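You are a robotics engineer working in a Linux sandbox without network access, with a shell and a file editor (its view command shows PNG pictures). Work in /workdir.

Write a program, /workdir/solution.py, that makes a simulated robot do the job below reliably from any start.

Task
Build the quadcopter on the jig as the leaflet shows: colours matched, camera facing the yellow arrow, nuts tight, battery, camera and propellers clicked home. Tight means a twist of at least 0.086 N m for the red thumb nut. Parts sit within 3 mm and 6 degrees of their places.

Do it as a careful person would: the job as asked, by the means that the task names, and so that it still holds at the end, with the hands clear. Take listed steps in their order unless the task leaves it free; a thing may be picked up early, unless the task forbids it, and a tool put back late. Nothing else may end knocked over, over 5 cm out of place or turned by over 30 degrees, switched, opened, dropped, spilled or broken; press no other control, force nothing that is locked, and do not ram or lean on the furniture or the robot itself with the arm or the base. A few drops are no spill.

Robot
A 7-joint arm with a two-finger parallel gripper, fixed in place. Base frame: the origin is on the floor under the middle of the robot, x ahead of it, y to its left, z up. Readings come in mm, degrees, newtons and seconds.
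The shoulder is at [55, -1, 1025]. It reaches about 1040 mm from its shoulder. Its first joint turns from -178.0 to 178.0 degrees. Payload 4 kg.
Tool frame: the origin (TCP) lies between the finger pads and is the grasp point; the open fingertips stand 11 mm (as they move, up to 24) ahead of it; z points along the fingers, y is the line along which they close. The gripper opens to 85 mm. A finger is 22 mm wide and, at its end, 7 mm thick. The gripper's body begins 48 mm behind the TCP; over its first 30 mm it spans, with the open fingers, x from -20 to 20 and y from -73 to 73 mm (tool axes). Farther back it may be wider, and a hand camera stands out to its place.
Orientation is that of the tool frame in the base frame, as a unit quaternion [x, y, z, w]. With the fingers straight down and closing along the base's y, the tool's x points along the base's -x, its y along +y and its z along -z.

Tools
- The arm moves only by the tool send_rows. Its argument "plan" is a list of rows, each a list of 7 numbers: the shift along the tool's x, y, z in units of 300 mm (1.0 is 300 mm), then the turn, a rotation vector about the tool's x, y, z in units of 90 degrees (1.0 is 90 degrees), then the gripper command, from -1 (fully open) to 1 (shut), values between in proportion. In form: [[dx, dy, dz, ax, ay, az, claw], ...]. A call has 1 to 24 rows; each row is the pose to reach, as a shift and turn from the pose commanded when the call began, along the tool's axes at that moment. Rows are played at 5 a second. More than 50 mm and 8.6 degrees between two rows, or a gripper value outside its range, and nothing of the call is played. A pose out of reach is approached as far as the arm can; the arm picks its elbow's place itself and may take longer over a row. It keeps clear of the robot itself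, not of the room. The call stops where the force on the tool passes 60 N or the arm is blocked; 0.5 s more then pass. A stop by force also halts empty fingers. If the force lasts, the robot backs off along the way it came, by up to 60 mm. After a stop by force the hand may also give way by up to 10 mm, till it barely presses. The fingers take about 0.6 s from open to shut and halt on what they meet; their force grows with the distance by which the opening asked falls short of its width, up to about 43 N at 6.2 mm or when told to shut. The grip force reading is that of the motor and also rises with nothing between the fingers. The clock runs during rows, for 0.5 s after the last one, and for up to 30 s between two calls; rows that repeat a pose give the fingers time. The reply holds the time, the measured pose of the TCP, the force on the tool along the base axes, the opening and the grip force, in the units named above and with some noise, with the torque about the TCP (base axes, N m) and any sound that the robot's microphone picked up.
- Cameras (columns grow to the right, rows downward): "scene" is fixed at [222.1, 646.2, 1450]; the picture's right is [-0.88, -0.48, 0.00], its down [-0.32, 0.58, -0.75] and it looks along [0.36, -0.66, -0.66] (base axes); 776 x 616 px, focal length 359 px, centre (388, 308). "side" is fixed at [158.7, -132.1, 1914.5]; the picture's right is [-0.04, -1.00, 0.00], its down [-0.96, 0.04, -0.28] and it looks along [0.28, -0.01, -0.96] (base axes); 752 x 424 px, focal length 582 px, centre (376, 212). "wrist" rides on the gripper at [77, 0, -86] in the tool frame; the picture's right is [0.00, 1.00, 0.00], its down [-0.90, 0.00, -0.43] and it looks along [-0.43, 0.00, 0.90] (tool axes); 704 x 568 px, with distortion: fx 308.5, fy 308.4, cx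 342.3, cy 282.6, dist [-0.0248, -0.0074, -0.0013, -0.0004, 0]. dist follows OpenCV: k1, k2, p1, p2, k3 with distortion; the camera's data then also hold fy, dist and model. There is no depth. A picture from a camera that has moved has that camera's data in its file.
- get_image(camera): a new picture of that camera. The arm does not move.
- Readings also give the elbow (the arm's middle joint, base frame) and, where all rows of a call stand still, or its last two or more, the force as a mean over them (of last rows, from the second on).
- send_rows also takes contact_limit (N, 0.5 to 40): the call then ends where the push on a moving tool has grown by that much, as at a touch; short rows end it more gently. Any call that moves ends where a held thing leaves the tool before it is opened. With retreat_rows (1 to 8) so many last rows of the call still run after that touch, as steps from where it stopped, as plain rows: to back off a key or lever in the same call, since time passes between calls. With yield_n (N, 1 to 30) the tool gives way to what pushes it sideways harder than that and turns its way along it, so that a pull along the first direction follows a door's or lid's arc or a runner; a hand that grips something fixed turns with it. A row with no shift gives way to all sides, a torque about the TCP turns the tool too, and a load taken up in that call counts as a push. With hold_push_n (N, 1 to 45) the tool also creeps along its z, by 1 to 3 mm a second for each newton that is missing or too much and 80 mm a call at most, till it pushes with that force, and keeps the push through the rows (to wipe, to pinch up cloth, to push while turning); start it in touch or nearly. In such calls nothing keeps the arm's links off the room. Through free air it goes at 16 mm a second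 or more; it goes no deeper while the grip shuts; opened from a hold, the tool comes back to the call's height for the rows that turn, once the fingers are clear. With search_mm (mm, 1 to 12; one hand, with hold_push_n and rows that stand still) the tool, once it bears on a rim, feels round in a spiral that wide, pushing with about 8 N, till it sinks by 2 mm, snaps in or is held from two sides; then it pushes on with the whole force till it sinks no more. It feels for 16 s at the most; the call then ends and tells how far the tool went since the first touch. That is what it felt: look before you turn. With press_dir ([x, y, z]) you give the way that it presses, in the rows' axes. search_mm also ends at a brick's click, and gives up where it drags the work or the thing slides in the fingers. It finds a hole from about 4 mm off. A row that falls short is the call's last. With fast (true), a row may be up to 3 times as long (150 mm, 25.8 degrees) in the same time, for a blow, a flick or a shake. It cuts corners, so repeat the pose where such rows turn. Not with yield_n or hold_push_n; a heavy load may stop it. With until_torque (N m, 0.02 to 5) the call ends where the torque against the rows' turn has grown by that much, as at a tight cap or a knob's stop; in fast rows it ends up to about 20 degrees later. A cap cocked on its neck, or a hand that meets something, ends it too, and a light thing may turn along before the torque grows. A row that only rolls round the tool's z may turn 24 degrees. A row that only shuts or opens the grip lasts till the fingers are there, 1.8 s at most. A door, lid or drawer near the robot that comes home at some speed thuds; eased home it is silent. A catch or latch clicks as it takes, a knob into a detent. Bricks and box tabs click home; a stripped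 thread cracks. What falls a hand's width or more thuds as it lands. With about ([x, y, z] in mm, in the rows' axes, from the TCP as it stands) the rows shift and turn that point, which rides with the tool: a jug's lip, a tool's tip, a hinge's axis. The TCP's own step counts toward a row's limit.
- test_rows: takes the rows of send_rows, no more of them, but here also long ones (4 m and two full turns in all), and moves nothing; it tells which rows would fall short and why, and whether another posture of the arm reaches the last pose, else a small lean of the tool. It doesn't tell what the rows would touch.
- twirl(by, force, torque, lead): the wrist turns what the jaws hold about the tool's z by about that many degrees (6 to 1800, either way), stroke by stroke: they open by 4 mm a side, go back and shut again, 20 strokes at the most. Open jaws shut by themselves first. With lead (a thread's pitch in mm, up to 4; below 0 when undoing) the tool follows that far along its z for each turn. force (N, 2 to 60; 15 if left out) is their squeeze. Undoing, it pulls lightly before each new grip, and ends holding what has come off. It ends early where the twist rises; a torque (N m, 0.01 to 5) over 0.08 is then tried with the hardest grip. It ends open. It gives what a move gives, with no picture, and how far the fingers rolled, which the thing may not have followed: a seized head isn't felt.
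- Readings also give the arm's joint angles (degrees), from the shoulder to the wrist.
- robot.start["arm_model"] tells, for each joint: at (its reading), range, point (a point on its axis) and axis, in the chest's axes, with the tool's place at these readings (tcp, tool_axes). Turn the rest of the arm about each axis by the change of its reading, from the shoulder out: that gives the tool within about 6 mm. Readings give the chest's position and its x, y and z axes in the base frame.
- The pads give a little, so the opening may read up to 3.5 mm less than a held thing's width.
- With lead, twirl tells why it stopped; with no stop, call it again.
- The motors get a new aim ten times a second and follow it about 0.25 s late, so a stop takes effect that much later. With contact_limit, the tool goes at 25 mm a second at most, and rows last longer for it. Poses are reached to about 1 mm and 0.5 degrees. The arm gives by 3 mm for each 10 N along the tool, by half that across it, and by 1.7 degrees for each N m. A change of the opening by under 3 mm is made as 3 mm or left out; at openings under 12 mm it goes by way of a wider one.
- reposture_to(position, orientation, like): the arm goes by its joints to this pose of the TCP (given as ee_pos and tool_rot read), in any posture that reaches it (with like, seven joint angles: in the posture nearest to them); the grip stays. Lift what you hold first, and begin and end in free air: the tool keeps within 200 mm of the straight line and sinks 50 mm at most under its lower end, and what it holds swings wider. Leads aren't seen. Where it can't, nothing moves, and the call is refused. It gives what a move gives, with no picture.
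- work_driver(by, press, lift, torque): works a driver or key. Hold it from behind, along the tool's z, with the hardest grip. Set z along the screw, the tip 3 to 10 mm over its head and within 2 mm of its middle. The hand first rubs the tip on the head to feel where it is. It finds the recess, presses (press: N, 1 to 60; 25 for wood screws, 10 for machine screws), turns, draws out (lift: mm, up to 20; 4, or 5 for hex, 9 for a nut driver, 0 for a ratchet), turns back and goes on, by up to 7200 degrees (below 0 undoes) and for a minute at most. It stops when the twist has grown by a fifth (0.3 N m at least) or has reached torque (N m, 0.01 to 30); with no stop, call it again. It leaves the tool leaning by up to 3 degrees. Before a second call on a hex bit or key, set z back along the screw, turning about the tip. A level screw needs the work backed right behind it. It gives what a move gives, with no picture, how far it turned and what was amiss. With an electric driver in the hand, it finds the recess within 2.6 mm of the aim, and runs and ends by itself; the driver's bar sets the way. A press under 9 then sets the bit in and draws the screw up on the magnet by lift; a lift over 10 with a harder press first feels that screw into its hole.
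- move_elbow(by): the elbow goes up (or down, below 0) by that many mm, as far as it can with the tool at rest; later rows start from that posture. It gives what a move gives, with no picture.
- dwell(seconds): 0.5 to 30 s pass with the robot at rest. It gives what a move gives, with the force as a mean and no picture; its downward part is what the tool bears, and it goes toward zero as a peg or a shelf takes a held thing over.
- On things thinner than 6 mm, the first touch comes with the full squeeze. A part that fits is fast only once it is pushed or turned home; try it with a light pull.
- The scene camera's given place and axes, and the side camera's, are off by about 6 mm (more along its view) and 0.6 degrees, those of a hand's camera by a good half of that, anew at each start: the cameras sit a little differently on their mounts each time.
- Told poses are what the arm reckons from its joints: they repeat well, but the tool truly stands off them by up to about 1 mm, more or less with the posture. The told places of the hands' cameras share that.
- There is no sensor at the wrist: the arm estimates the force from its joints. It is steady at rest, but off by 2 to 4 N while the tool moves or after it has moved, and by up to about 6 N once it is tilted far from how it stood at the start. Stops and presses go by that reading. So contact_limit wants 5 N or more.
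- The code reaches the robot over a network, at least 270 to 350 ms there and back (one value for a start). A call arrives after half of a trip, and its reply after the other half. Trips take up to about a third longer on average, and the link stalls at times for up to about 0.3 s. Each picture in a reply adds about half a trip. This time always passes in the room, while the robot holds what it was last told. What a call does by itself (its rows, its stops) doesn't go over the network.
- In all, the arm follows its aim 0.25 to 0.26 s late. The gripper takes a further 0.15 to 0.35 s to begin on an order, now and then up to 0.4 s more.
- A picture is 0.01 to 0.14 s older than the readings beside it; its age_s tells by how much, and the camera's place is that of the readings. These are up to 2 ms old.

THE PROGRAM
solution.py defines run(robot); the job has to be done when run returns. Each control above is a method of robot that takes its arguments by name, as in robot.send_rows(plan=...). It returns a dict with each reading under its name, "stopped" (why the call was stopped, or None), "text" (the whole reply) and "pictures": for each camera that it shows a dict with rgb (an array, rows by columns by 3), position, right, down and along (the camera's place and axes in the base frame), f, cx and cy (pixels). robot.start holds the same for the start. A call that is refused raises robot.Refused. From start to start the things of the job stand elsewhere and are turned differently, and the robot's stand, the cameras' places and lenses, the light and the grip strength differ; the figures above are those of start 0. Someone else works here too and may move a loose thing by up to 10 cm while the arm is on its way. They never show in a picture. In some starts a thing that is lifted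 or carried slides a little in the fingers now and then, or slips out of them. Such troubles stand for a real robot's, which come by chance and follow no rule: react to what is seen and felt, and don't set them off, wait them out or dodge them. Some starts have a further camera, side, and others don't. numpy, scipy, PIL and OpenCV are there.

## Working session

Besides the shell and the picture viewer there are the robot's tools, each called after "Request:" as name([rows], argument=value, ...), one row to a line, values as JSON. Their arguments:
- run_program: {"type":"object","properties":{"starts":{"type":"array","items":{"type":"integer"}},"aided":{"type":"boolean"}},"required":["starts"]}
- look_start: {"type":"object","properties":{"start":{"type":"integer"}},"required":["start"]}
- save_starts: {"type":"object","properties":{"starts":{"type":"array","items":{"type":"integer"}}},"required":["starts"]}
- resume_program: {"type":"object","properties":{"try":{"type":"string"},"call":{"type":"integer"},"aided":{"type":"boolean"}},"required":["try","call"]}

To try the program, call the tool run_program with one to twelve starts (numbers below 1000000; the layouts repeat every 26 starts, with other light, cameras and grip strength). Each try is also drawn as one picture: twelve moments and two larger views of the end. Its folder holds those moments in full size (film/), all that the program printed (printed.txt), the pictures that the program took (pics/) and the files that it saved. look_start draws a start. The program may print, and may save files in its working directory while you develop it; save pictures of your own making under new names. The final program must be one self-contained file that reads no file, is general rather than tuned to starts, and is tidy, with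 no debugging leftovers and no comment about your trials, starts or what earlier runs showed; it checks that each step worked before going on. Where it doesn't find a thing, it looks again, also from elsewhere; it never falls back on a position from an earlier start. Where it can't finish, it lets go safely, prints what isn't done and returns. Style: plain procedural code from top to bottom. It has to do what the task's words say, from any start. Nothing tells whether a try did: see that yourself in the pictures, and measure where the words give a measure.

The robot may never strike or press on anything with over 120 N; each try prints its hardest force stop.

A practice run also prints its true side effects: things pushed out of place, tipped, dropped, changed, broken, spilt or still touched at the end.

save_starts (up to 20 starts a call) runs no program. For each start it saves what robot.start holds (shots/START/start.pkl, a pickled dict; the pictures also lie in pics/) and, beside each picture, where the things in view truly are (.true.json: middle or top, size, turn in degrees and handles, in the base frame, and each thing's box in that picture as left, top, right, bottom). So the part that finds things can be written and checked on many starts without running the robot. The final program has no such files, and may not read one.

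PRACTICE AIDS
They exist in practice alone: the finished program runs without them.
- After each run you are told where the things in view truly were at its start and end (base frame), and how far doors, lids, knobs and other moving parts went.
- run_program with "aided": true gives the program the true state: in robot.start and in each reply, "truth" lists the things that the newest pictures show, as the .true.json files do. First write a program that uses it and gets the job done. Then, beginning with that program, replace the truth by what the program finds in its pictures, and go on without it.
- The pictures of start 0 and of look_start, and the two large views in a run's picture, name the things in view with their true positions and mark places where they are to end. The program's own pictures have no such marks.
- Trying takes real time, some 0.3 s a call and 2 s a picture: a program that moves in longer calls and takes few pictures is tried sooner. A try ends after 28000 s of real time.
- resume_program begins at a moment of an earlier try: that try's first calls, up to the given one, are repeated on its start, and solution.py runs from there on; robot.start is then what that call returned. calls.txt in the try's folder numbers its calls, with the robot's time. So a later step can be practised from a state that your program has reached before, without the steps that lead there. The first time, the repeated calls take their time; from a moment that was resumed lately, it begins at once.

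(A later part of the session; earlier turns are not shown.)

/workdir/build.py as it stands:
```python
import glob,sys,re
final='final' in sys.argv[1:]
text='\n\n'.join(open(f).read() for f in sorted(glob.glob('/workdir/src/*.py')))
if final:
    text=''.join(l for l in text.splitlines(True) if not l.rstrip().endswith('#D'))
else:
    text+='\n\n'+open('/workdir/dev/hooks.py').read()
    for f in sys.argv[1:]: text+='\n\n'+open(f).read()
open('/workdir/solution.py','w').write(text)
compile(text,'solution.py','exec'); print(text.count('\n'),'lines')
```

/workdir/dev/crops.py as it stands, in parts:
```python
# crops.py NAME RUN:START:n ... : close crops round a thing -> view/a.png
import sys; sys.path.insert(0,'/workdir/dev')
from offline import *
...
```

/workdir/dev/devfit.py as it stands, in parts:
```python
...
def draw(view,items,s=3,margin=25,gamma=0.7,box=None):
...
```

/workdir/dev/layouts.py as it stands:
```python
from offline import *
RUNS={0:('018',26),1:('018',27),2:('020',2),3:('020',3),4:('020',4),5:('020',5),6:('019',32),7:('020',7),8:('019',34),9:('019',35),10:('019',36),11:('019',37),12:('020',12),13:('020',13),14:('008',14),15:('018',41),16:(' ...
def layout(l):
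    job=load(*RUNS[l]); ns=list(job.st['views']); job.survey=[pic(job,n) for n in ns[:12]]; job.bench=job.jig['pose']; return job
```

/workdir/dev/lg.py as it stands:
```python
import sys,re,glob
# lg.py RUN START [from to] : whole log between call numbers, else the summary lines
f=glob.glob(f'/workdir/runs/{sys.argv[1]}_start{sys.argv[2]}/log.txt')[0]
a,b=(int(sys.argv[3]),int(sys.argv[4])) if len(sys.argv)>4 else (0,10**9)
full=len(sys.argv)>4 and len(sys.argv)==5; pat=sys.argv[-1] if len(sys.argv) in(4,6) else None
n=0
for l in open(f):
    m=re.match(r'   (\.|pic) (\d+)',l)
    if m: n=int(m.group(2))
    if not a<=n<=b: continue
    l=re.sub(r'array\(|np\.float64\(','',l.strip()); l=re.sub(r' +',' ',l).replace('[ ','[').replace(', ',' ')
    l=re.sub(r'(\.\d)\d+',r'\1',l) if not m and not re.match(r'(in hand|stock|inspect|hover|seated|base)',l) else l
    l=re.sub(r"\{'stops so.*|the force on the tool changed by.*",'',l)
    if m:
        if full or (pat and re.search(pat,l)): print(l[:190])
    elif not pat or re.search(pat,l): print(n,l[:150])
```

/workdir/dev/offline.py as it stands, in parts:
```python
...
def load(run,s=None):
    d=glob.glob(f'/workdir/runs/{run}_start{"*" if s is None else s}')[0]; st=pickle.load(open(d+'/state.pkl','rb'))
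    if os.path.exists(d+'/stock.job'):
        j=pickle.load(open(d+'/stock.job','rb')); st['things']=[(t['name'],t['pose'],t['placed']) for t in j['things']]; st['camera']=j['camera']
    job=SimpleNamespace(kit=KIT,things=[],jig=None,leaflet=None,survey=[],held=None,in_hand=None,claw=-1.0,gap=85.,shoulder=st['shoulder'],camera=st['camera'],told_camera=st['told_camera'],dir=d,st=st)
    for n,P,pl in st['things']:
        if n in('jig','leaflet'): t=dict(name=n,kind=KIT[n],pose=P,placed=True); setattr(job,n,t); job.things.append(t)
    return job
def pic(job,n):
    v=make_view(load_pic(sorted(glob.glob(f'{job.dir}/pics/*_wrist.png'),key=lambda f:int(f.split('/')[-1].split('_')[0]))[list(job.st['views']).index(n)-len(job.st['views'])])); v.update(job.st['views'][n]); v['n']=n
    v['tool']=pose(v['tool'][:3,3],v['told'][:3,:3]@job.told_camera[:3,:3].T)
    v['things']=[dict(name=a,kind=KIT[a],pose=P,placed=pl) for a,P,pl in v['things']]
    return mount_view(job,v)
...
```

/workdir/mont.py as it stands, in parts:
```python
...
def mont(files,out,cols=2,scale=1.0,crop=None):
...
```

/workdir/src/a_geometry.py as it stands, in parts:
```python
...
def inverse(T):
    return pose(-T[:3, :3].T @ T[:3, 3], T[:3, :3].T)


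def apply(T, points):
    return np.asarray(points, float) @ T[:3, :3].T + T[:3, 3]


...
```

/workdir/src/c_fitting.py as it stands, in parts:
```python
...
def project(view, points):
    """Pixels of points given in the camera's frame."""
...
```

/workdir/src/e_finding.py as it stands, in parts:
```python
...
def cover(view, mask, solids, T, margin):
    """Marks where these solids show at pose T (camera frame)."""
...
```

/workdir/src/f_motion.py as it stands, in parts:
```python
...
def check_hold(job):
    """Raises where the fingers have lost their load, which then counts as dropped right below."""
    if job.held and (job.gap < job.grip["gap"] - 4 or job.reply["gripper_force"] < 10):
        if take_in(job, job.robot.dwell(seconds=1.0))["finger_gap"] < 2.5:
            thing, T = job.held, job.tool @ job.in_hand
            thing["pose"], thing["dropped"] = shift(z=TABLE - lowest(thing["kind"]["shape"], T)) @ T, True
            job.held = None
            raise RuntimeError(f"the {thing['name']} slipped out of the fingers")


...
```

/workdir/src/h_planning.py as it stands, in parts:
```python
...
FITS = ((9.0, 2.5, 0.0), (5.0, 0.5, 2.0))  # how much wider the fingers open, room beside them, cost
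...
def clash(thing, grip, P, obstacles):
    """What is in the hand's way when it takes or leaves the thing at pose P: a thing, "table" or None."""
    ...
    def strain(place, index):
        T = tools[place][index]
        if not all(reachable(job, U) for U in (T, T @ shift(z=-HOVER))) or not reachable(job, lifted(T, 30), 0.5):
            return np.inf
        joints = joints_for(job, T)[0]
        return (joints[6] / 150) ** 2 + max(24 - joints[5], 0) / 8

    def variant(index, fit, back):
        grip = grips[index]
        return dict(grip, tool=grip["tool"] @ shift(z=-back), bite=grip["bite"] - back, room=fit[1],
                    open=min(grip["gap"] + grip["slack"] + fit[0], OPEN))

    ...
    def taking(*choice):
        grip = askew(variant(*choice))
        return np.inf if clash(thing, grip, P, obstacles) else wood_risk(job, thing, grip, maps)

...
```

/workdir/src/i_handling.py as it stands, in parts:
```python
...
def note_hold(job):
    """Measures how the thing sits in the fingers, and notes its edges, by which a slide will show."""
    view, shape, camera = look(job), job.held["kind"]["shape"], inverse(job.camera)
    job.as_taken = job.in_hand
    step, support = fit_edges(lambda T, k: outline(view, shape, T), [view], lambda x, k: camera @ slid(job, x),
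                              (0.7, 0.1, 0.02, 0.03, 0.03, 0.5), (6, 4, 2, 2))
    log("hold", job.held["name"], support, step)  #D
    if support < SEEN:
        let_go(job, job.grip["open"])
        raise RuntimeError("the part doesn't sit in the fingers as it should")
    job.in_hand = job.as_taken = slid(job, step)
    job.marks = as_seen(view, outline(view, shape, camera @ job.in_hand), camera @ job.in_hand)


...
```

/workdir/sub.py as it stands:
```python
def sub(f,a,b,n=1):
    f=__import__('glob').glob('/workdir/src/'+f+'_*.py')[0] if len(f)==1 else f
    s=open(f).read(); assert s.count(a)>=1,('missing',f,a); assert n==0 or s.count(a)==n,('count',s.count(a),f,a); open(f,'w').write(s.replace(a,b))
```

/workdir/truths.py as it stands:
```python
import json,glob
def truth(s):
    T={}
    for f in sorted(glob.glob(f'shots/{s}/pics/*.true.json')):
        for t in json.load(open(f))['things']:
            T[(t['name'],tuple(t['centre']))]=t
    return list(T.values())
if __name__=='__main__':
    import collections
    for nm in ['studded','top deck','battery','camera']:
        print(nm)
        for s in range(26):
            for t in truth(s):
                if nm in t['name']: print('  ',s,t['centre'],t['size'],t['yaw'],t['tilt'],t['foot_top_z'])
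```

```bash
cd /workdir && grep -c "" /dev/null; for d in runs/01[0-9]_* runs/02[0-4]_*; do if [ -f $d/log.txt ]; then n=$(grep -c "^grip" $d/log.txt); if [ $n -gt 0 ]; then echo "$(basename $d) picks $n: $(grep -E "TROUBLE.*(slipped|slid|moved|isn't where)" $d/log.txt | sed 's/TROUBLE the //; s/ out of the fingers//; s/ in the fingers//' | uniq -c | awk '{$1=$1};1' | tr '\n' ';' | cut -c1-170)"; fi; fi; done
```

```text
0
010_start0 picks 2: 
012_start0 picks 3: 
015_start0 picks 1: 
016_start0 picks 3: 
017_start0 picks 18: 1 green arm slipped;1 green arm has moved;
017_start1 picks 27: 1 orange arm slipped;1 green arm slipped;
017_start15 picks 21: 
017_start24 picks 21: 1 deck slipped;
018_start26 picks 18: 
018_start27 picks 17: 
018_start41 picks 25: 1 green arm has slid;1 nut slipped;
018_start50 picks 18: 
019_start32 picks 17: 
019_start34 picks 19: 1 green arm has slid;1 orange arm slipped;
019_start35 picks 26: 1 green arm has slid;1 deck slipped;1 orange propeller has slid;2 green propeller slipped;1 nut slipped;7 orange arm isn't where it was;
019_start36 picks 11: 1 deck has slid;1 nut slipped;
019_start37 picks 10: 1 nut has moved;
019_start42 picks 19: 1 plate slipped;1 battery has moved;
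019_start48 picks 16: 
019_start51 picks 12: 
022_start36 picks 1: 
023_start39 picks 18: 1 deck slipped;
023_start43 picks 19: 1 deck slipped;1 camera has slid;1 camera has moved;
023_start46 picks 8: 1 green arm has slid;
023_start47 picks 18: 1 deck isn't where it was;1 green arm has slid;
023_start61 picks 25: 1 nut has slid;1 nut slipped;1 nut has slid;1 camera has slid;
023_start62 picks 19: 1 camera has slid;
023_start77 picks 17: 
024_start106 picks 17: 
024_start107 picks 18: 
024_start108 picks 14: 
024_start109 picks 20: 1 nut slipped;
024_start111 picks 17: 
024_start115 picks 9: 
024_start118 picks 18: 
024_start122 picks 19: 
024_start123 picks 17: 1 camera has slid;
024_start124 picks 17: 
024_start127 picks 5: 1 green arm has moved;
```

```bash
cd /workdir && grep -h -i -E "left the tool|leaves|held thing|no longer" runs/0[12]*_*/log.txt | sed 's/\[[^]]*\]//g' | cut -c1-220 | head -20
```

```text
   . 128 travel<line_up 248.9  F  gap 0.0 34.8 q  stopped in row 3: the held thing left the tool; the commanded pose is  
   . 178 recover<fit_part 332.5  F  gap 0.0 36.1 q  stopped in row 1: the held thing left the tool; the commanded pose is  
   . 186 recover<fit_part 391.0  F  gap 0.0 35.0 q  stopped in row 1: the held thing left the tool; the commanded pose is  
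   . 721 travel<line_up 1608.8  F  gap 0.0 31.3 q  stopped in row 13: the held thing left the tool; the commanded pose is 
   . 370 feel_to<pick_up 1012.4  F  gap 0.0 35.4 q  stopped in row 4: the held thing left the tool; the commanded pose is now the measured one 
   . 489 set_gap<pick_up<take 1499.9  F  gap 0.0 28.4 q  stopped in row 1: the held thing left the tool; the commanded pose is now the measured one 
   . 194 travel<line_up 347.1  F  gap 0.0 30.5 q  stopped in row 18: the held thing left the tool; the commanded pose is now the measured one 
   . 217 travel<line_up 383.1  F  gap 0.0 37.1 q  stopped in row 3: the held thing left the tool; the commanded pose is now the measured one 
   . 591 travel<put_down 1697.1  F  gap 0.0 40.2 q  stopped in row 6: the held thing left the tool; the commanded pose is now the measured one 
   . 623 travel<put_down 1763.6  F  gap 0.0 36.3 q  stopped in row 8: the held thing left the tool; the commanded pose is now the measured one 
   . 645 travel<put_down 1810.5  F  gap 0.0 40.2 q  stopped in row 11: the held thing left the tool; the commanded pose is now the measured one 
   . 700 travel<line_up 1944.0  F  gap 0.0 40.4 q  stopped in row 14: the held thing left the tool; the commanded pose is now the measured one {'heard': 'pop, thud'}
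   . 291 travel<line_up 668.5  F  gap 0.0 38.0 q  stopped in row 6: the held thing left the tool; the commanded pose is now the measured one 
   . 61 travel<line_up 140.2  F  gap 0.0 36.1 q  stopped in row 13: the held thing left the tool; the commanded pose is now the measured one 
   . 219 travel<line_up 383.6  F  gap 0.0 36.7 q  stopped in row 11: the held thing left the tool; the commanded pose is now the measured one 
   . 247 travel<line_up 481.7  F  gap 0.0 30.2 q  stopped in row 4: the held thing left the tool; the commanded pose is now the measured one 
   . 448 move<pick_up 1779.9  F  gap 0.0 38.3 q  stopped in row 1: the held thing left the tool; the commanded pose is now the measured one 
   . 450 recover<build 1782.9  F  gap 0.0 38.7 q  stopped in row 1: the held thing left the tool; the commanded pose is now the measured one 
   . 218 travel<line_up 492.1  F  gap 0.0 33.3 q  stopped in row 6: the held thing left the tool; the commanded pose is now the measured one 
   . 240 travel<line_up 452.9  F  gap 0.0 31.2 q  stopped in row 3: the held thing left the tool; the commanded pose is now the measured one 
```

```bash
cd /workdir && python dev/lg.py 026 153 304 420 "inspect|hover|plan nut [0-9]|hold|TROUBLE|check|follow" | cut -c1-140 | grep -v "^\." | head -50; python dev/lg.py 026 142 372 430 "inspect|hover|plan nut [0-9]|hold|TROUBLE" | cut -c1-140 | grep -v "^\."; python dev/lg.py 026 131 578 600 "inspect|hover|plan.* [0-9]\.|hold|TROUBLE|pic" | cut -c1-140 | grep -v "^\."; python dev/lg.py 026 142 887 930 "inspect|hover|plan.* [0-9]\.|hold|grip|TROUBLE|pic" | cut -c1-140 | grep -v "^\."
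```

```text
306 TROUBLE the nut slipped out of the fingers
312 follow plate 0.7 [0.1 -0. -0.0]
312 follow green arm 0.8 [0.1 0.0 0. ]
312 follow orange arm 0.8 [0.1 -0.1 0.0]
312 follow green arm 0.7 [0.5 0.3 0.0]
312 follow orange arm 0.6 [-0.2 -0.3 0.2]
312 follow deck 0.7 [-0.1 0.0 -0.0]
317 inspect nut 0.52 ([82.45 46.89 9.1 ]) [512.92 31.63 756.15]) [-0.09 -1.  -0. ]))
322 inspect nut 0.65 ([0.75 -1.38 0.6 ]) [513.67 30.25 756.75]) [-0.24 -0.97 0. ]))
322 TROUBLE there is no way to move the nut
328 follow plate 0.7 [0.1 0.0 -0. ]
328 follow green arm 0.7 [-0. 0.1 -0. ]
328 follow orange arm 0.7 [0.0 -0.0 0.0]
328 follow green arm 0.8 [0.5 0.3 -0.0]
328 follow orange arm 0.6 [-0.1 -0.2 0.1]
328 follow deck 0.7 [-0.1 0.1 -0.0]
333 inspect nut 0.73 ([0.23 0.24 0.56]) [513.9  30.49 757.32]) [-0.26 -0.97 0. ]))
333 TROUBLE there is no way to move the nut
339 follow plate 0.7 [0.1 -0.0 0.0]
339 follow green arm 0.8 [-0.1 0.0 -0.0]
339 follow orange arm 0.7 [-0.1 -0.5 0.0]
339 follow green arm 0.6 [0.6 0.0 0.0]
339 follow orange arm 0.5 [-0.6 -0.9 -0.0]
339 follow deck 0.7 [-0.3 -0.2 0.1 ]
344 inspect nut 0.71 ([0.01 0.54 -0.33]) [513.91 31.03 756.99]) [-0.3  -0.95 0. ]))
344 TROUBLE there is no way to move the nut
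350 follow plate 0.7 [0.1 0.1 0. ]
350 follow green arm 0.7 [-0.0 0.2 -0.0]
350 follow orange arm 0.7 [0.0 -0.0 -0.0]
350 follow green arm 0.7 [0.5 0.3 0.0]
350 follow orange arm 0.6 [-0.3 -0.3 0.2]
350 follow deck 0.7 [-0.1 0.1 -0. ]
355 inspect nut 0.67 ([-0.22 -0.37 -0.7 ]) [513.69 30.67 756.29]) [-0.29 -0.96 0. ]))
355 TROUBLE there is no way to move the nut
362 follow plate 0.7 [0.2 -0.0 0.0]
362 follow green arm 0.8 [-0.0 0.0 -0.0]
362 follow orange arm 0.7 [-0.2 -0.4 0.0]
362 follow green arm 0.7 [0.7 0. 0.0]
362 follow orange arm 0.6 [-0.3 -0.6 0.0]
362 follow deck 0.7 [-0.1 -0.1 0.0]
367 inspect nut 0.74 ([-0.13 0.36 1.38]) [513.56 31.02 757.67]) [-0.28 -0.96 -0. ]))
367 TROUBLE there is no way to move the nut
375 follow plate 0.7 [0.1 -0.0 0. ]
375 follow green arm 0.7 [0.0 -0.0 -0.0]
375 follow orange arm 0.7 [0. -0.3 0.0]
375 follow green arm 0.7 [0.5 0.2 0.1]
375 follow orange arm 0.6 [-0.6 -0.6 0.1]
375 follow deck 0.7 [-0.1 -0.0 0.0]
381 inspect nut 0.67 ([0.39 -0.24 0.18]) [513.95 30.79 757.85]) [-0.28 -0.96 0. ]))
381 TROUBLE there is no way to move the nut
372 TROUBLE the nut slipped out of the fingers
383 inspect nut 0.89 ([-99.13 -51.8  0.99]) [329.2  -270.22 748.21]) [-0.53 -0.85 0. ]))
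388 inspect nut 0.86 ([-0.06 -0.17 -0.74]) [329.14 -270.4  747.48]) [-0.53 -0.85 0. ]))
388 TROUBLE there is no way to move the nut
399 inspect nut 0.91 ([0.2  0.28 0.5 ]) [329.34 -270.12 747.97]) [-0.54 -0.84 0. ]))
399 TROUBLE there is no way to move the nut
405 inspect nut 0.84 ([0.28 -0.03 0.41]) [329.62 -270.16 748.38]) [-0.55 -0.84 0. ]))
405 TROUBLE there is no way to move the nut
416 inspect nut 0.84 ([-0.27 -0.06 0.11]) [329.35 -270.21 748.5 ]) [-0.55 -0.83 0. ]))
416 TROUBLE there is no way to move the nut
422 inspect nut 0.87 ([0.25 0.15 0.19]) [329.6  -270.06 748.68]) [-0.55 -0.83 0. ]))
422 TROUBLE there is no way to move the nut
578 TROUBLE the orange propeller slipped out of the fingers
pic 582
pic 584
pic 587
pic 589
589 inspect orange propeller 0.89 ([81.35 6.7  -0.39]) [509.33 252.76 743.63]) [-0. -0. 1.]))
pic 592
pic 595
595 inspect orange propeller 0.88 ([-0.22 0.66 1.64]) [509.11 253.42 745.27]) [0. -0. 1.]))
595 TROUBLE there is no way to move the orange propeller
pic 599
887 TROUBLE the orange propeller was in the way
pic 891
pic 893
pic 896
pic 898
898 inspect green propeller 0.88 ([-0.23 -0.32 -0.98]) [352.03 -564.65 750.91]) [0. 0. 1.]))
898 plan green propeller 3.3 1452 ((0 0 0) 2.5 0 0 0 6.1) 0.0) 90)
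pic 900
900 hover green propeller 0.74 [0.07 0.1 0.31 -0. 0. 0.15] [-0.03 0.04 0. -0. -0. 0.14]
904 grip green propeller 15.9 23.1 14.1 [0.2 -0.3 15.9 -0.2 -0.2 -0.1]
906 TROUBLE no grip on the green propeller
pic 910
pic 912
pic 915
pic 917
917 inspect green propeller 0.84 ([2.29 -0.75 0.97]) [354.37 -565.26 752.19]) [0. -0. 1.]))
917 plan green propeller 3.9 1458 ((0 0 0) 2.5 0 0 0 6.1) 0.0) -90)
pic 921
921 hover green propeller 0.87 [0.07 -0.06 0.11 -0. 0. 0.07] [0.07 -0.08 0. 0. 0. 0.03]
925 grip green propeller 14.1 22.8 14.1 [0.0 -0.4 14.6 -0.1 0.1 -0.0]
927 TROUBLE no grip on the green propeller
```

```bash
cd /workdir && cat > dev/multi.py <<'E'
# multi.py RUN:START:n ... [c=cols] [raw]: whole pictures with believed outlines -> view/a.png
import sys; sys.path.insert(0,'/workdir/dev')
from offline import *
a=sys.argv[1:]; cols=3; ims=[]
for x in a:
    if x.startswith('c='): cols=int(x[2:])
for x in a:
    if ':' not in x: continue
    run,s,ns=x.split(':'); job=load(run,s)
    for n in map(int,ns.split(',')):
        v=pic(job,n); cam=inverse(v['pose'])
        items=[(t['kind']['shape'],cam@t['pose']) for t in v['things'] if t['pose'] is not None and t['name'] not in('jig','leaflet') and not t['placed'] and t['name']!=v['held'] and np.linalg.norm((cam@t['pose'])[:3,3])<300]
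        im=draw(v,[] if 'raw' in a else items,1300/cols/704,box=(0,0,704,568)); cv2.putText(im,f'{s}:{n}',(4,16),0,0.6,(0,0,255),2); ims.append(im)
mont(ims,'view/a.png',cols)
E
python dev/multi.py 026:134:637 026:153:322 026:142:388,900 026:131:595 026:138:286 raw; python dev/lg.py 026 138 202 330 "inspect|hover|plan.* [0-9]\.|hold|grip|TROUBLE|lowered|seated|searched|check|STEP" | cut -c1-140 | grep -v "^\."; python dev/lg.py 026 154 296 322 | cut -c1-170
```

```text
202 TROUBLE the green arm slipped out of the fingers
213 inspect green arm 0.23 ([-42.67 2.68 21.84]) [414.76 261.67 762.22]) [0.23 0.97 0. ]))
218 inspect green arm 0.26 ([-49.16 10.23 46.13]) [408.26 269.21 786.51]) [0.2  0.98 -0. ]))
224 inspect green arm 0.57 ([-19.67 188.11 1.98]) [437.75 447.1  742.36]) [-0. 0. 1.]))
229 inspect green arm 0.72 ([-0.62 -0.58 0.95]) [437.13 446.51 743.31]) [-0.06 -0.02 1. ]))
229 plan green arm 0.3 1498 ((44.0 0 17.9) 2.5 4 0 0 11.0) 0.0) -180)
231 hover green arm 0.91 [0.07 -0.01 -0.1 -0.42 0.23 -0.02] [0.04 0.02 -0. -0. 0. 0. ]
235 grip green arm -0.3 28.1 28 [0.0 0.2 0.0 -0.1 0.1 -0.1 ]
236 hold green arm 0.8 [-0.4 0.0 -0. -0. 0. 0.0]
242 lowered green arm [-0.1 -0.2 9.6 0.1 -0.2 0.0]
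243 searched green arm [-1.1 3.2 7.3 -0.2 0.0 1.6]
250 lowered green arm [-0.0 1.1 13.5 0.0 -0.5 -0.0]
251 searched green arm [-0.4 -2.9 2.5 0.8 -2.8 -1.6]
258 seated green arm 0.18 [1.26 0.55 1.84 0.01 -0. 0.23]
258 TROUBLE the green arm isn't home
269 inspect green arm 0.32 ([-2.36 -9.03 -1.82]) [455.69 249.65 761.17]) [0.1  -0.03 0.99]))
275 inspect green arm 0.21 ([5.99 -16.5  16.92]) [464.04 242.17 779.91]) [-0.63 -0.78 -0. ]))
281 inspect green arm 0.63 ([-7.18 -2.5  -22.78]) [450.87 256.17 740.21]) [-0. 0. 1.]))
286 inspect green arm 0.31 ([1.1  -9.64 -0.97]) [451.97 246.53 739.24]) [0. 0. 1.]))
286 TROUBLE the green arm isn't where it was
326 inspect green arm 0.32 ([0.97 -3.31 3.16]) [459.8  248.16 772.33]) [-0.09 -0.12 0.99]))
. 296 set_gap<pick_up<take 544.7 [28.4 531.9 769.6] F [-1.1 0.8 1.2] gap 28.1 44.9 q [107 74 -1 44 26 98 39]
296 grip green arm -0.2 28.1 28 [-0.0 0.0 0.0 -0.1 0.0 -0.0]
pic 297
297 hold green arm 0.8 [-0.0 0.0 0. -0. 0. 0.0]
. 298 feel_to<pick_up 546.8 [28.5 531.8 783.4] F [0.0 -1.4 -2.1] gap 28.1 44.5 q [107 72 -1 44 26 99 39]
. 299 move<pick_up 547.8 [27.8 531.6 798.8] F [0.9 -2.8 -1.3] gap 28.1 45.2 q [107 71 -1 44 26 100 40]
. 300 travel<put_down 552.3 [-1.8 619.2 815.8] F [1.3 -2.7 0.7] gap 28.1 44.3 q [108 79 -25 29 61 105 -77]
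. 301 travel<put_down<set_aside 553.4 [-1.7 619.1 815.9] F [1.5 -2.1 1.0] gap 28.1 44.7 q [108 79 -25 30 61 105 -77]
. 302 travel<put_down 556.5 [14.7 651.7 797.3] F [0.0 -1.2 0.2] gap 28.1 44.9 q [105 84 -43 29 85 105 -125]
. 303 travel<put_down<set_aside 558.3 [14.4 651.4 796.8] F [0.5 -0.8 0.9] gap 28.1 45.7 q [108 81 -25 30 68 100 -124]
pic 304
304 in hand green arm 0.9 [-0. -0. -0. -0. -0. 0.]
304 in hand green arm 0.9 [0.03 -0.01 -0.14 0.01 0.24 0.03]
304 in hand green arm 0.9 [0.03 -0.01 -0.14 0.01 0.24 0.03]
. 305 move<put_down 559.8 [15.2 651.1 791.5] F [0.2 -0.5 0.0] gap 28.1 44.7 q [108 82 -25 30 68 100 -124]
. 306 feel_to<put_down 561.8 [15.0 651.5 771.0] F [-0.9 -0.3 4.2] gap 28.1 44.5 q [108 84 -25 29 68 98 -125]
. 307 set_gap<let_go<put_down 563.2 [15.1 651.4 769.7] F [0.4 -0.8 1.0] gap 37.6 0.0 q [108 84 -25 29 68 98 -125]
. 308 draw_back<let_go 565.9 [-16.0 650.6 795.6] F [0.9 0.3 -0.5] gap 37.6 0.1 q [109 89 -58 20 100 110 -122]
308 STEP 3 green arm (485 202)
. 309 set_gap<look_at<inspect 567.6 [-15.6 650.6 795.6] F [0.9 -0.2 -0.7] gap 85.1 0.0 q [109 89 -58 21 100 110 -122]
. 310 travel<look_from 568.8 [-16.5 651.3 796.6] F [0.3 -0.4 -0.6] gap 85.1 0.0 q [109 89 -58 20 100 110 -121]
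310 TROUBLE the arm stopped on its way: None
. 311 recover<build 569.9 [-16.5 651.2 796.4] F [0.3 -0.5 -0.6] gap 85.1 0.1 q [109 89 -58 20 100 110 -122]
. 312 set_gap<look_at<inspect 570.9 [-16.5 651.2 796.5] F [0.2 -0.5 -0.4] gap 85.1 0.1 q [109 89 -58 20 100 110 -122]
. 313 travel<look_from 572.0 [-16.5 651.2 796.5] F [0.3 -0.5 -0.4] gap 85.1 0.0 q [109 89 -58 20 100 110 -122]
313 TROUBLE the arm stopped on its way: None
. 314 recover<build 573.0 [-16.5 651.2 796.5] F [0.4 -0.5 -0.4] gap 85.1 0.2 q [109 89 -58 20 100 110 -122]
. 315 set_gap<look_at<inspect 574.0 [-16.5 651.2 796.5] F [0.4 -0.6 -0.4] gap 85.1 0.1 q [109 89 -58 20 100 110 -122]
. 316 travel<look_from 575.0 [-16.5 651.2 796.5] F [0.2 -0.4 -0.3] gap 85.1 0.0 q [109 89 -58 20 100 110 -122]
316 TROUBLE the arm stopped on its way: None
. 317 recover<build 576.0 [-16.5 651.2 796.5] F [0.5 -0.6 -0.4] gap 85.1 0.0 q [109 89 -58 20 100 110 -122]
. 318 set_gap<look_at<inspect 577.0 [-16.5 651.2 796.5] F [0.2 -0.5 -0.5] gap 85.1 0.0 q [109 89 -58 20 100 110 -122]
. 319 travel<look_from 578.0 [-16.5 651.2 796.5] F [0.3 -0.6 -0.4] gap 85.1 0.0 q [109 89 -58 20 100 110 -122]
319 TROUBLE the arm stopped on its way: None
. 320 recover<build 579.0 [-16.5 651.2 796.5] F [0.4 -0.7 -0.4] gap 85.1 0.0 q [109 89 -58 20 100 110 -122]
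. 321 set_gap<look_at<inspect 580.0 [-16.5 651.2 796.5] F [0.3 -0.5 -0.4] gap 85.1 0.0 q [109 89 -58 20 100 110 -122]
. 322 travel<look_from 581.1 [-16.5 651.2 796.5] F [0.4 -0.5 -0.4] gap 85.1 0.0 q [109 89 -58 20 100 110 -122]
322 TROUBLE the arm stopped on its way: None
```

View /workdir/view/a.png

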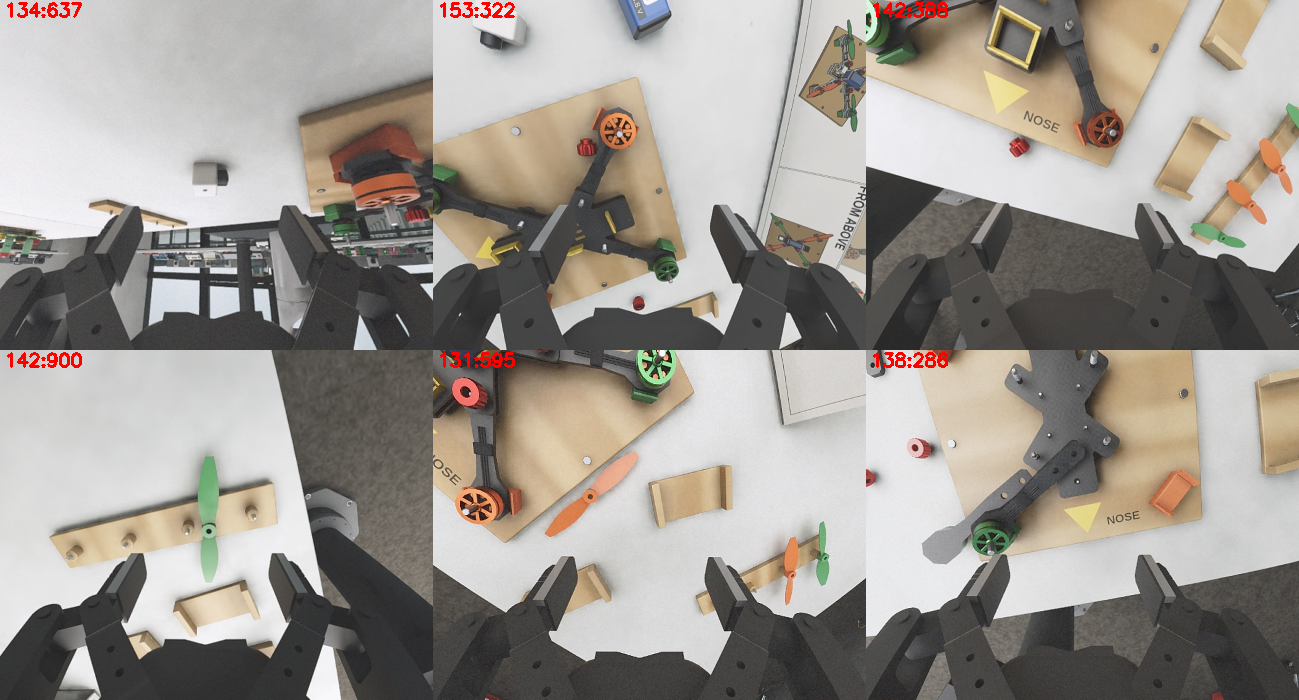

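```bash
cd /workdir && python dev/lg.py 026 153 381 420 "check|TROUBLE|follow" | cut -c1-140 | grep -v "^\."; echo; python dev/lg.py 026 130 465 760 "inspect|hover|plan.* [0-9]\.|grip|TROUBLE|STEP" | cut -c1-125 | grep -v "^\." | head -70
```

```text
381 TROUBLE there is no way to move the nut
387 follow plate 0.6 [-0.5 0.2 -0.1]
387 follow green arm 0.7 [0.1 -0.2 -0. ]
387 follow orange arm 0.4 [-0.9 0.4 -0.0]
387 check orange arm 0.4 0.6 [1.7 0.5 3.8 0. -0.0 -0.3]
413 TROUBLE the deck was in the way

465 TROUBLE the nut slipped out of the fingers
471 inspect nut 0.0 False
476 inspect nut 0.0 False
482 inspect nut 0.72 ([-67.73 231.05 1.2 ]) [423.82 56.17 748.26]) [-0.96 0.28 0. ]))
487 inspect nut 0.97 ([-3.06 2.28 -1.33]) [420.77 58.45 746.93]) [0. 0. -1.]))
487 plan nut 0.2 -1 ((0 0 2.3) 2.5 0 0 0 8.0) 0.0) 75)
489 hover nut 0.91 [0.11 -0.12 0.12 -0. 0. -0.12] [0.21 -0.03 -0. 0. -0. -0.01]
493 grip nut -0.0 16.7 17.4 [0.0 -0.5 -0.0 -0.2 -0.1 0.0]
502 STEP 8 nut (1514 271)
507 inspect nut 0.91 ([0.57 -0.08 -1.09]) [627.54 4.37 745.86]) [-0. 0. -1.]))
507 plan nut 0.2 -1 ((0 0 2.3) 2.5 0 0 0 7.3) 0.0) 75)
509 hover nut 0.96 [0.06 0.21 1.19 -0. 0. -1.16] [0.12 0.05 -0. 0. -0. -0.01]
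513 grip nut -0.5 16.5 17.4 [0.2 0.0 -0.0 0. 0. -0.1]
522 STEP 8 nut (1555 281)
527 inspect nut 0.66 ([0.03 0.13 -0.58]) [627.25 4.03 746.07]) [-0. 0. -1.]))
527 plan nut 0.2 24 ((0 0 2.3) 2.5 0 0 0 7.3) 0.0) 120)
529 hover nut 0.0 [0.08 0.18 0.98 -0. -0. 0.63] [0. 0. 0. 0. 0. 0.]
529 TROUBLE the nut has moved
535 inspect nut 0.76 ([0.71 0.32 1.26]) [627.95 4.35 747.33]) [-0. 0. -1.]))
535 plan nut 18.1 1215 ((0 0 2.3) 0.5 45 45 0 4.0) -7.0) 90)
537 hover nut 0.89 [-0.27 -0.07 -0.28 0. -0. -0.02] [-0.05 -0.15 -0. -0. -0. 0. ]
541 grip nut -0.2 16.5 17.4 [-0.0 -0.3 0. 0.1 0.0 -0.0]
552 STEP 8 nut (1619 294)
558 inspect nut 0.94 ([3.52 -13.44 -6.48]) [565.03 21.57 747.03]) [-0. 0. -1.]))
558 plan nut 19.6 1295 ((0 0 2.3) 0.5 45 45 0 4.0) -7.0) 90)
560 TROUBLE no free way
566 inspect nut 0.94 ([0.12 0.16 -0.98]) [565.15 21.73 746.05]) [0. -0. -1.]))
566 plan nut 0.2 -1 ((0 0 2.3) 2.5 0 0 0 7.3) 0.0) 90)
568 hover nut 0.91 [0.14 -0.36 1. 0. 0. 0.46] [0.04 -0.14 -0. 0. -0. -0. ]
572 grip nut -0.0 17.6 17.4 [-0.4 0.0 0.3 -0. -0. 0.3 ]
581 STEP 8 nut (1676 306)
586 inspect nut 0.81 ([0.82 -0.16 -0.27]) [627.22 4.33 746.38]) [-0. 0. -1.]))
586 plan nut 0.0 188 ((0 0 2.3) 2.5 0 0 0 8.0) -0.0) 60)
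588 hover nut 0.0 [0.08 -0.14 0.67 0. 0. 0.08] [0. 0. 0. 0. 0. 0.]
588 TROUBLE the nut has moved
594 inspect nut 0.88 ([0.  0.25 -0.02]) [627.22 4.58 746.37]) [-0.01 0.01 -1. ]))
594 plan nut 0.4 352 ((0 0 2.3) 2.5 1 0 0 7.3) 0.0) 150)
596 hover nut 1.0 [0.11 0.01 0.68 -0.42 -0.32 0.89] [0.02 0.1 -0. 0. 0. 0.01]
600 grip nut -0.2 18.1 17.4 [-0.2 0.3 -0.1 -0.0 -0.2 0.0]
609 STEP 8 nut (1744 324)
614 inspect nut 0.96 ([0.32 0.53 -1.31]) [627.42 5.02 745.64]) [-0. 0. -1.]))
614 plan nut 0.6 -1 ((0 0 2.3) 2.5 0 0 0 6.7) 0.0) 90)
616 hover nut 0.82 [0.23 -0.31 1.41 0. 0. 0.45] [-0.01 -0. -0. 0. 0. -0.01]
620 grip nut 0.1 17.6 17.4 [0.4 0. 0.2 0.1 -0.0 -0.0]
629 STEP 8 nut (1795 334)
634 inspect nut 0.87 ([0.96 0.37 -0.72]) [627.84 4.43 746.23]) [-0. 0. -1.]))
634 plan nut 0.6 -1 ((0 0 2.3) 2.5 0 0 0 7.3) 0.0) 0)
636 hover nut 0.82 [0.25 -0.32 0.82 0. 0. 0.86] [0.06 -0.13 -0. 0. 0. -0. ]
640 grip nut 0.3 17.6 17.4 [0.2 -0.4 0.4 0.4 0.0 0.1]
649 STEP 8 nut (1842 345)
654 inspect nut 0.89 ([0.58 0.13 -0.14]) [627.98 4.16 746.7 ]) [-0. 0. -1.]))
654 plan nut 10.7 1231 ((0 0 2.3) 0.5 45 45 0 4.0) -7.0) 90)
658 hover nut 0.98 [0.23 -0.03 0.35 0. -0. -0.71] [0.11 0.28 -0. -0. -0. 0. ]
662 grip nut -0.8 17.6 17.4 [-0.0 -0.0 -0.1 -0.2 -0.0 0.0]
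674 STEP 8 nut (1891 348)
```

```bash
cd /workdir && python dev/lg.py 026 152 398 512 "inspect|hover|plan.* [0-9]\.|grip|TROUBLE|STEP" | cut -c1-125 | grep -v "^\." | head -30; cat dev/dry.py
```

```text
398 inspect deck 0.0 False
398 TROUBLE the deck isn't where it was
439 inspect deck 0.69 ([0.19 0.57 0.01]) [721.35 236.53 744.72]) [0.05 -0.04 1. ]))
439 plan deck 3.1 1470 ((0 0 7.5) 2.5 3 0 0 8.0) 0.0) -180)
441 hover deck 0.7 [-0.1 0.24 0.49 0.4 -0.1 0.06] [-0.05 0.19 -0. -0. 0. 0.04]
445 grip deck 6.4 46.4 36.8 [0.4 -0.8 6.5 0.1 0.0 -0.0]
447 TROUBLE no grip on the deck
453 inspect deck 0.72 ([2.1  0.14 -0.49]) [723.3  237.1  744.72]) [0.05 -0.04 1. ]))
453 plan deck 3.6 1468 ((0 55 7) 2.5 4 0 0 7.0) 0.0) -180)
455 hover deck 0.7 [0.14 -0.01 -0.03 0.03 -0.05 0.03] [0.12 -0.03 0. -0. 0. 0.04]
459 grip deck 6.0 35.5 27 [0.5 0.0 6.0 0.1 -0.2 -0.0]
461 TROUBLE no grip on the deck
467 inspect deck 0.74 ([0.44 0.14 0.25]) [724.  237.2  744.94]) [0.05 -0.04 1. ]))
467 plan deck 5.6 1455 ((0 0 7.5) 2.5 4 0 0 8.0) 0.0) -180)
469 hover deck 0.68 [0.06 0.07 0.02 0.14 0.21 0.01] [0.48 0.19 0. -0. 0. 0.06]
473 grip deck 6.7 46.4 36.8 [0.2 -0.7 6.7 -0.1 0.1 0.1]
475 TROUBLE no grip on the deck
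481 inspect deck 0.69 ([0.63 -0.25 -0.73]) [725.16 237.21 744.22]) [0.05 -0.04 1. ]))
481 plan deck 5.7 1456 ((0 55 7) 2.5 3 0 0 4.5) 0.0) -90)
483 hover deck 0.79 [0.11 -0.2 0.67 0.32 0.08 -0.03] [0.16 -0.09 -0. -0. 0. 0.01]
487 grip deck -0.0 26.4 27 [0.6 -0.0 -0.1 0.1 0.0 -0.0]
502 STEP 6 deck (736 243)
507 inspect nut 0.99 ([-0.08 0.69 -0.13]) [259.79 468.67 746.59]) [-0. -0. 1.]))
507 plan nut 0.8 439 ((0 0 2.3) 2.5 0 0 0 8.0) 4.0) -30)
509 hover nut 0.0 [0.02 0. 0.46 0. -0. 0.23] [0. 0. 0. 0. 0. 0.]
509 TROUBLE the nut has moved
# dry.py MODE seeds [layouts] : kinematic dry run of the planner. MODE plain | moved | dropped
from layouts import *
import devfit, collections
G=devfit._G; mode=sys.argv[1]; seeds=eval(sys.argv[2]); Ls=[int(x) for x in sys.argv[3:] if x.isdigit()] or range(26); verbose='v' in sys.argv
if not verbose: G['log']=lambda *a: None
G['truth_of']=lambda *a: ''
CAN=make_shape([rod(28,0,90,'dark')],4.0)
def play_(job,path,**o):
    for T in path:
        q=joints_for(job,T)[0]; job.bend=min(job.bend,q[5])
        for c in job.cans: job.near=min(job.near,distance(hand_shape(round(job.gap)),T,CAN,c,30))
        job.leaf=min(job.leaf,distance(hand_shape(round(job.gap)),T,job.leaflet['kind']['shape'],job.leaflet['pose'],30))
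    job.aim=job.tool=path[-1]; job.reply={'joint angles':q,'contact_force':[0,0,0],'stopped':None}; return True
def set_gap_(job,g): job.gap=min(g,85) if g else job.gap
def inspect_(job,t):
    if not look_at(job,t['pose'][:3,3],175+t['kind']['shape']['radius']/3): raise RuntimeError('no viewpoint '+t['name'])
    t['views']=best_views(job.survey,t['pose'][:3,3],2)
def pick_(job,t,grip):
    at=t['pose']@askew(grip)['tool']; travel(job,at@shift(z=-HOVER)); job.gap=grip['open']; play_(job,line(job.aim,at)); job.gap=grip['gap']
    job.held,job.grip,job.in_hand=t,grip,inverse(grip['tool']); job.picks.append((t['name'],round(lean_of(at)),round(apart(grip['skew'],UPRIGHT)[1]))); play_(job,line(job.aim,lifted(job.aim,30)))
def let_(job,gap):
    job.held['pose']=job.tool@job.in_hand; job.held=None; job.gap=min(gap,85); play_(job,line(job.aim,job.aim@shift(z=-HOVER)))
def put_(job,goal):
    t=job.held; travel(job,lifted(goal@inverse(job.in_hand),25)); play_(job,[goal@inverse(job.in_hand)]); let_(job,job.grip['open']); t['pose']=lifted(t['pose'],TABLE-lowest(t['kind']['shape'],t['pose'])); job.asides.append(t['name'])
def lower_(job,base,seat):
    travel(job,lifted(base['pose']@seat@inverse(job.in_hand),job.held['kind']['entry']+12)); play_(job,[base['pose']@seat@inverse(job.in_hand)]); job.clicked=bool(job.held['kind']['proud'])
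def screw_(job,goal): let_(job,28); return True
def sits_(job,t,base,seat,*a): t['pose']=base['pose']@seat; look_at(job,t['pose'][:3,3]); return True
def recover_(job,h):
    if job.held: job.held=None
def unwind_(job): job.trouble['unwind']+=1; play_(job,[midway(job,heading(job.aim[:3,3]-job.shoulder),300)])
def print_(*a):
    if verbose: print(*a)
    job.trouble[' '.join(map(str,a[1:]))]+=1
G.update(play=play_,set_gap=set_gap_,look=lambda job:1,inspect=inspect_,pick_up=pick_,let_go=let_,put_down=put_,lower_onto=lower_,click_home=lambda job:let_(job,job.grip["open"]) or True,in_views=lambda *a:UPRIGHT,follow=lambda *a:1,screw_home=screw_,sits=sits_,recover=recover_,check_work=lambda job:0,print=print_,unwind=unwind_)
for l in Ls:
  base=layout(l); st=base.st
  first=st['things'] if os.path.exists(base.dir+'/stock.job') or l==14 else next(v['things'] for v in st['views'].values() if len(v['things'])>3)
  if l==14: first=[(n,P,0) for n,P in pickle.load(open('dev/things_14.pkl','rb'))]
  for seed in seeds:
    job=SimpleNamespace(**vars(base)); job.things=[base.jig,base.leaflet]; job.robot=SimpleNamespace(Refused=RuntimeError); job.clicked=False
    job.things+=[dict(name=n,kind=KIT[n],pose=P,placed=False,dropped=False,tried=[],views=[]) for n,P,_ in first if n not in('jig','leaflet')]
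    rng=np.random.default_rng(seed*100+l); J=job.jig['pose']
    for t in job.things[2:]:
        if t['pose'] is None: print(l,'missing',t['name']); continue
        t['pose']=settle(t['kind'],[],t['pose'],[],t['kind']['heights'])
        if mode!='plain' and rng.random()<0.5:
            for _ in range(50):
                a=rng.uniform(0,6.28); p=t['pose'][:3,3]+100*rng.random()**.5*np.array([np.cos(a),np.sin(a),0]); p[2]=TABLE
                lie=levelled(t['kind'],t['pose'])[1] if mode=='moved' else t['kind']['lies'][rng.integers(len(t['kind']['lies']))]
                T=pose(p)@turn(z=rng.uniform(0,360))@lie['pose']; b=apply(inverse(J),p)
                if np.linalg.norm((p-job.shoulder)[:2])<840 and b[1]<185 and abs(b[0])<570 and not in_the_way(t['kind']['shape'],T,others(job,t),2): t['pose']=T; break
    job.cans=[J@shift(x,-400,-9.7) for x in(452,-465)]; job.near=job.leaf=30; job.bend=90; job.picks=[]; job.asides=[]; job.trouble=collections.Counter()
    play_(job,[job.survey[-1]['tool']]); t0=time.time(); res='ok'
    try: build(job)
    except LookupError as e:
        res='FAIL '+str(e); n=str(e).split('the ')[1].split(" can")[0] if 'the ' in str(e) else ''
        for t in others(job):
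            if t['name']==n and not t['placed']: res+=' %s r%d up%s'%(apply(inverse(J),t['pose'][:3,3]).round(),np.linalg.norm((t['pose'][:3,3]-job.shoulder)[:2]),t['pose'][:3,2].round(1))
    if res!='ok' or mode=='plain' or job.near<10 or verbose: print(l,seed,res,'%ds'%(time.time()-t0),'can %d leaf %d bend %d'%(job.near,job.leaf,job.bend),'aside',[a[:8] for a in job.asides],dict(job.trouble) or '',flush=True)
```

```bash
cd /workdir
cat dev/offline.py | head -40; python - <<'E'
import sys; sys.path.insert(0,'/workdir/dev')
from offline import *
for s,n in ((134,637),(152,509),(130,529)):
    job=load('026',s); v=pic(job,n); print(s,n,v['hidden'].mean(), apply(inverse(v['pose'])@job.leaflet['pose'],job.leaflet['kind']['shape']['solids'][0][0])[:,2].round())
E
```

```text
from devfit import *
from truths import truth
KIT=make_kit()
def load(run,s=None):
    d=glob.glob(f'/workdir/runs/{run}_start{"*" if s is None else s}')[0]; st=pickle.load(open(d+'/state.pkl','rb'))
    if os.path.exists(d+'/stock.job'):
        j=pickle.load(open(d+'/stock.job','rb')); st['things']=[(t['name'],t['pose'],t['placed']) for t in j['things']]; st['camera']=j['camera']
    job=SimpleNamespace(kit=KIT,things=[],jig=None,leaflet=None,survey=[],held=None,in_hand=None,claw=-1.0,gap=85.,shoulder=st['shoulder'],camera=st['camera'],told_camera=st['told_camera'],dir=d,st=st)
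    for n,P,pl in st['things']:
        if n in('jig','leaflet'): t=dict(name=n,kind=KIT[n],pose=P,placed=True); setattr(job,n,t); job.things.append(t)
    return job
def pic(job,n):
    v=make_view(load_pic(sorted(glob.glob(f'{job.dir}/pics/*_wrist.png'),key=lambda f:int(f.split('/')[-1].split('_')[0]))[list(job.st['views']).index(n)-len(job.st['views'])])); v.update(job.st['views'][n]); v['n']=n
    v['tool']=pose(v['tool'][:3,3],v['told'][:3,:3]@job.told_camera[:3,:3].T)
    v['things']=[dict(name=a,kind=KIT[a],pose=P,placed=pl) for a,P,pl in v['things']]
    return mount_view(job,v)
def pics(job): return [pic(job,n) for n in job.st['views']]
def plain(v): return (np.clip(v['rgb'][...,::-1]*0.8,0,1)*255).astype(np.uint8)
134 637 1.0 [  38. -196. -123. -103. -337. -264.]
152 509 0.25830265685019205 [  43. -254.  -36.   96. -201.   17.]
130 529 0.7553767205505761 [ 167. -124.   96.   76. -214.    5.]
```

```bash
cd /workdir && cp -r src dev/src_026 && cat > /tmp/e.py <<'E'
import sys; sys.path.insert(0,'/workdir')
from sub import sub
# A: near plane
sub('e','''        points = apply(T, corners)
        if points[:, 2].max() > 10:
            hull = cv2.convexHull(np.int32(project(view, points).round()))
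''','''        points = apply(T, corners)
        ahead, behind = points[points[:, 2] > 25], points[points[:, 2] <= 25]
        if len(ahead):
            cuts = [a + (b - a) * (a[2] - 25) / (a[2] - b[2]) for a in ahead for b in behind]
            hull = cv2.convexHull(np.int32(project(view, np.array(list(ahead) + cuts)).round()))
''')
# B: table clashes are the same for all goals
sub('h','''        return (joints[6] / 150) ** 2 + max(24 - joints[5], 0) / 8
''','''        return (joints[6] / 150) ** 2 + max(24 - joints[5], joints[5] - 90, 0) / 8
''')
sub('h','''        if strain(0, index) == np.inf or taking(index, FITS[1], backs[-1]) == np.inf or strain(g + 1, index) == np.inf:
            continue
        budget -= 1
        if clash(thing, variant(index, FITS[1], backs[-1]), goals[g], obstacles):
            continue
''','''        if index in useless or strain(0, index) == np.inf or taking(index, FITS[1], backs[-1]) == np.inf:
            useless.add(index)
        if index in useless or strain(g + 1, index) == np.inf:
            continue
        budget -= 1
        hit = clash(thing, variant(index, FITS[1], backs[-1]), goals[g], obstacles)
        if hit == "table":
            useless.add(index)
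        if hit:
            continue
''')
sub('h','''    best, least, budget = None, np.inf, 1500
''','''    best, least, budget, useless = None, np.inf, 1500, set()
''')
E
python /tmp/e.py && python build.py && cat dev/layouts.py | head -40
```

```text
1741 lines
from offline import *
RUNS={0:('018',26),1:('018',27),2:('020',2),3:('020',3),4:('020',4),5:('020',5),6:('019',32),7:('020',7),8:('019',34),9:('019',35),10:('019',36),11:('019',37),12:('020',12),13:('020',13),14:('008',14),15:('018',41),16:('019',42),17:('021',17),18:('020',18),19:('020',19),20:('021',20),21:('020',21),22:('019',48),23:('020',23),24:('018',50),25:('019',51)}
def layout(l):
    job=load(*RUNS[l]); ns=list(job.st['views']); job.survey=[pic(job,n) for n in ns[:12]]; job.bench=job.jig['pose']; return job
```

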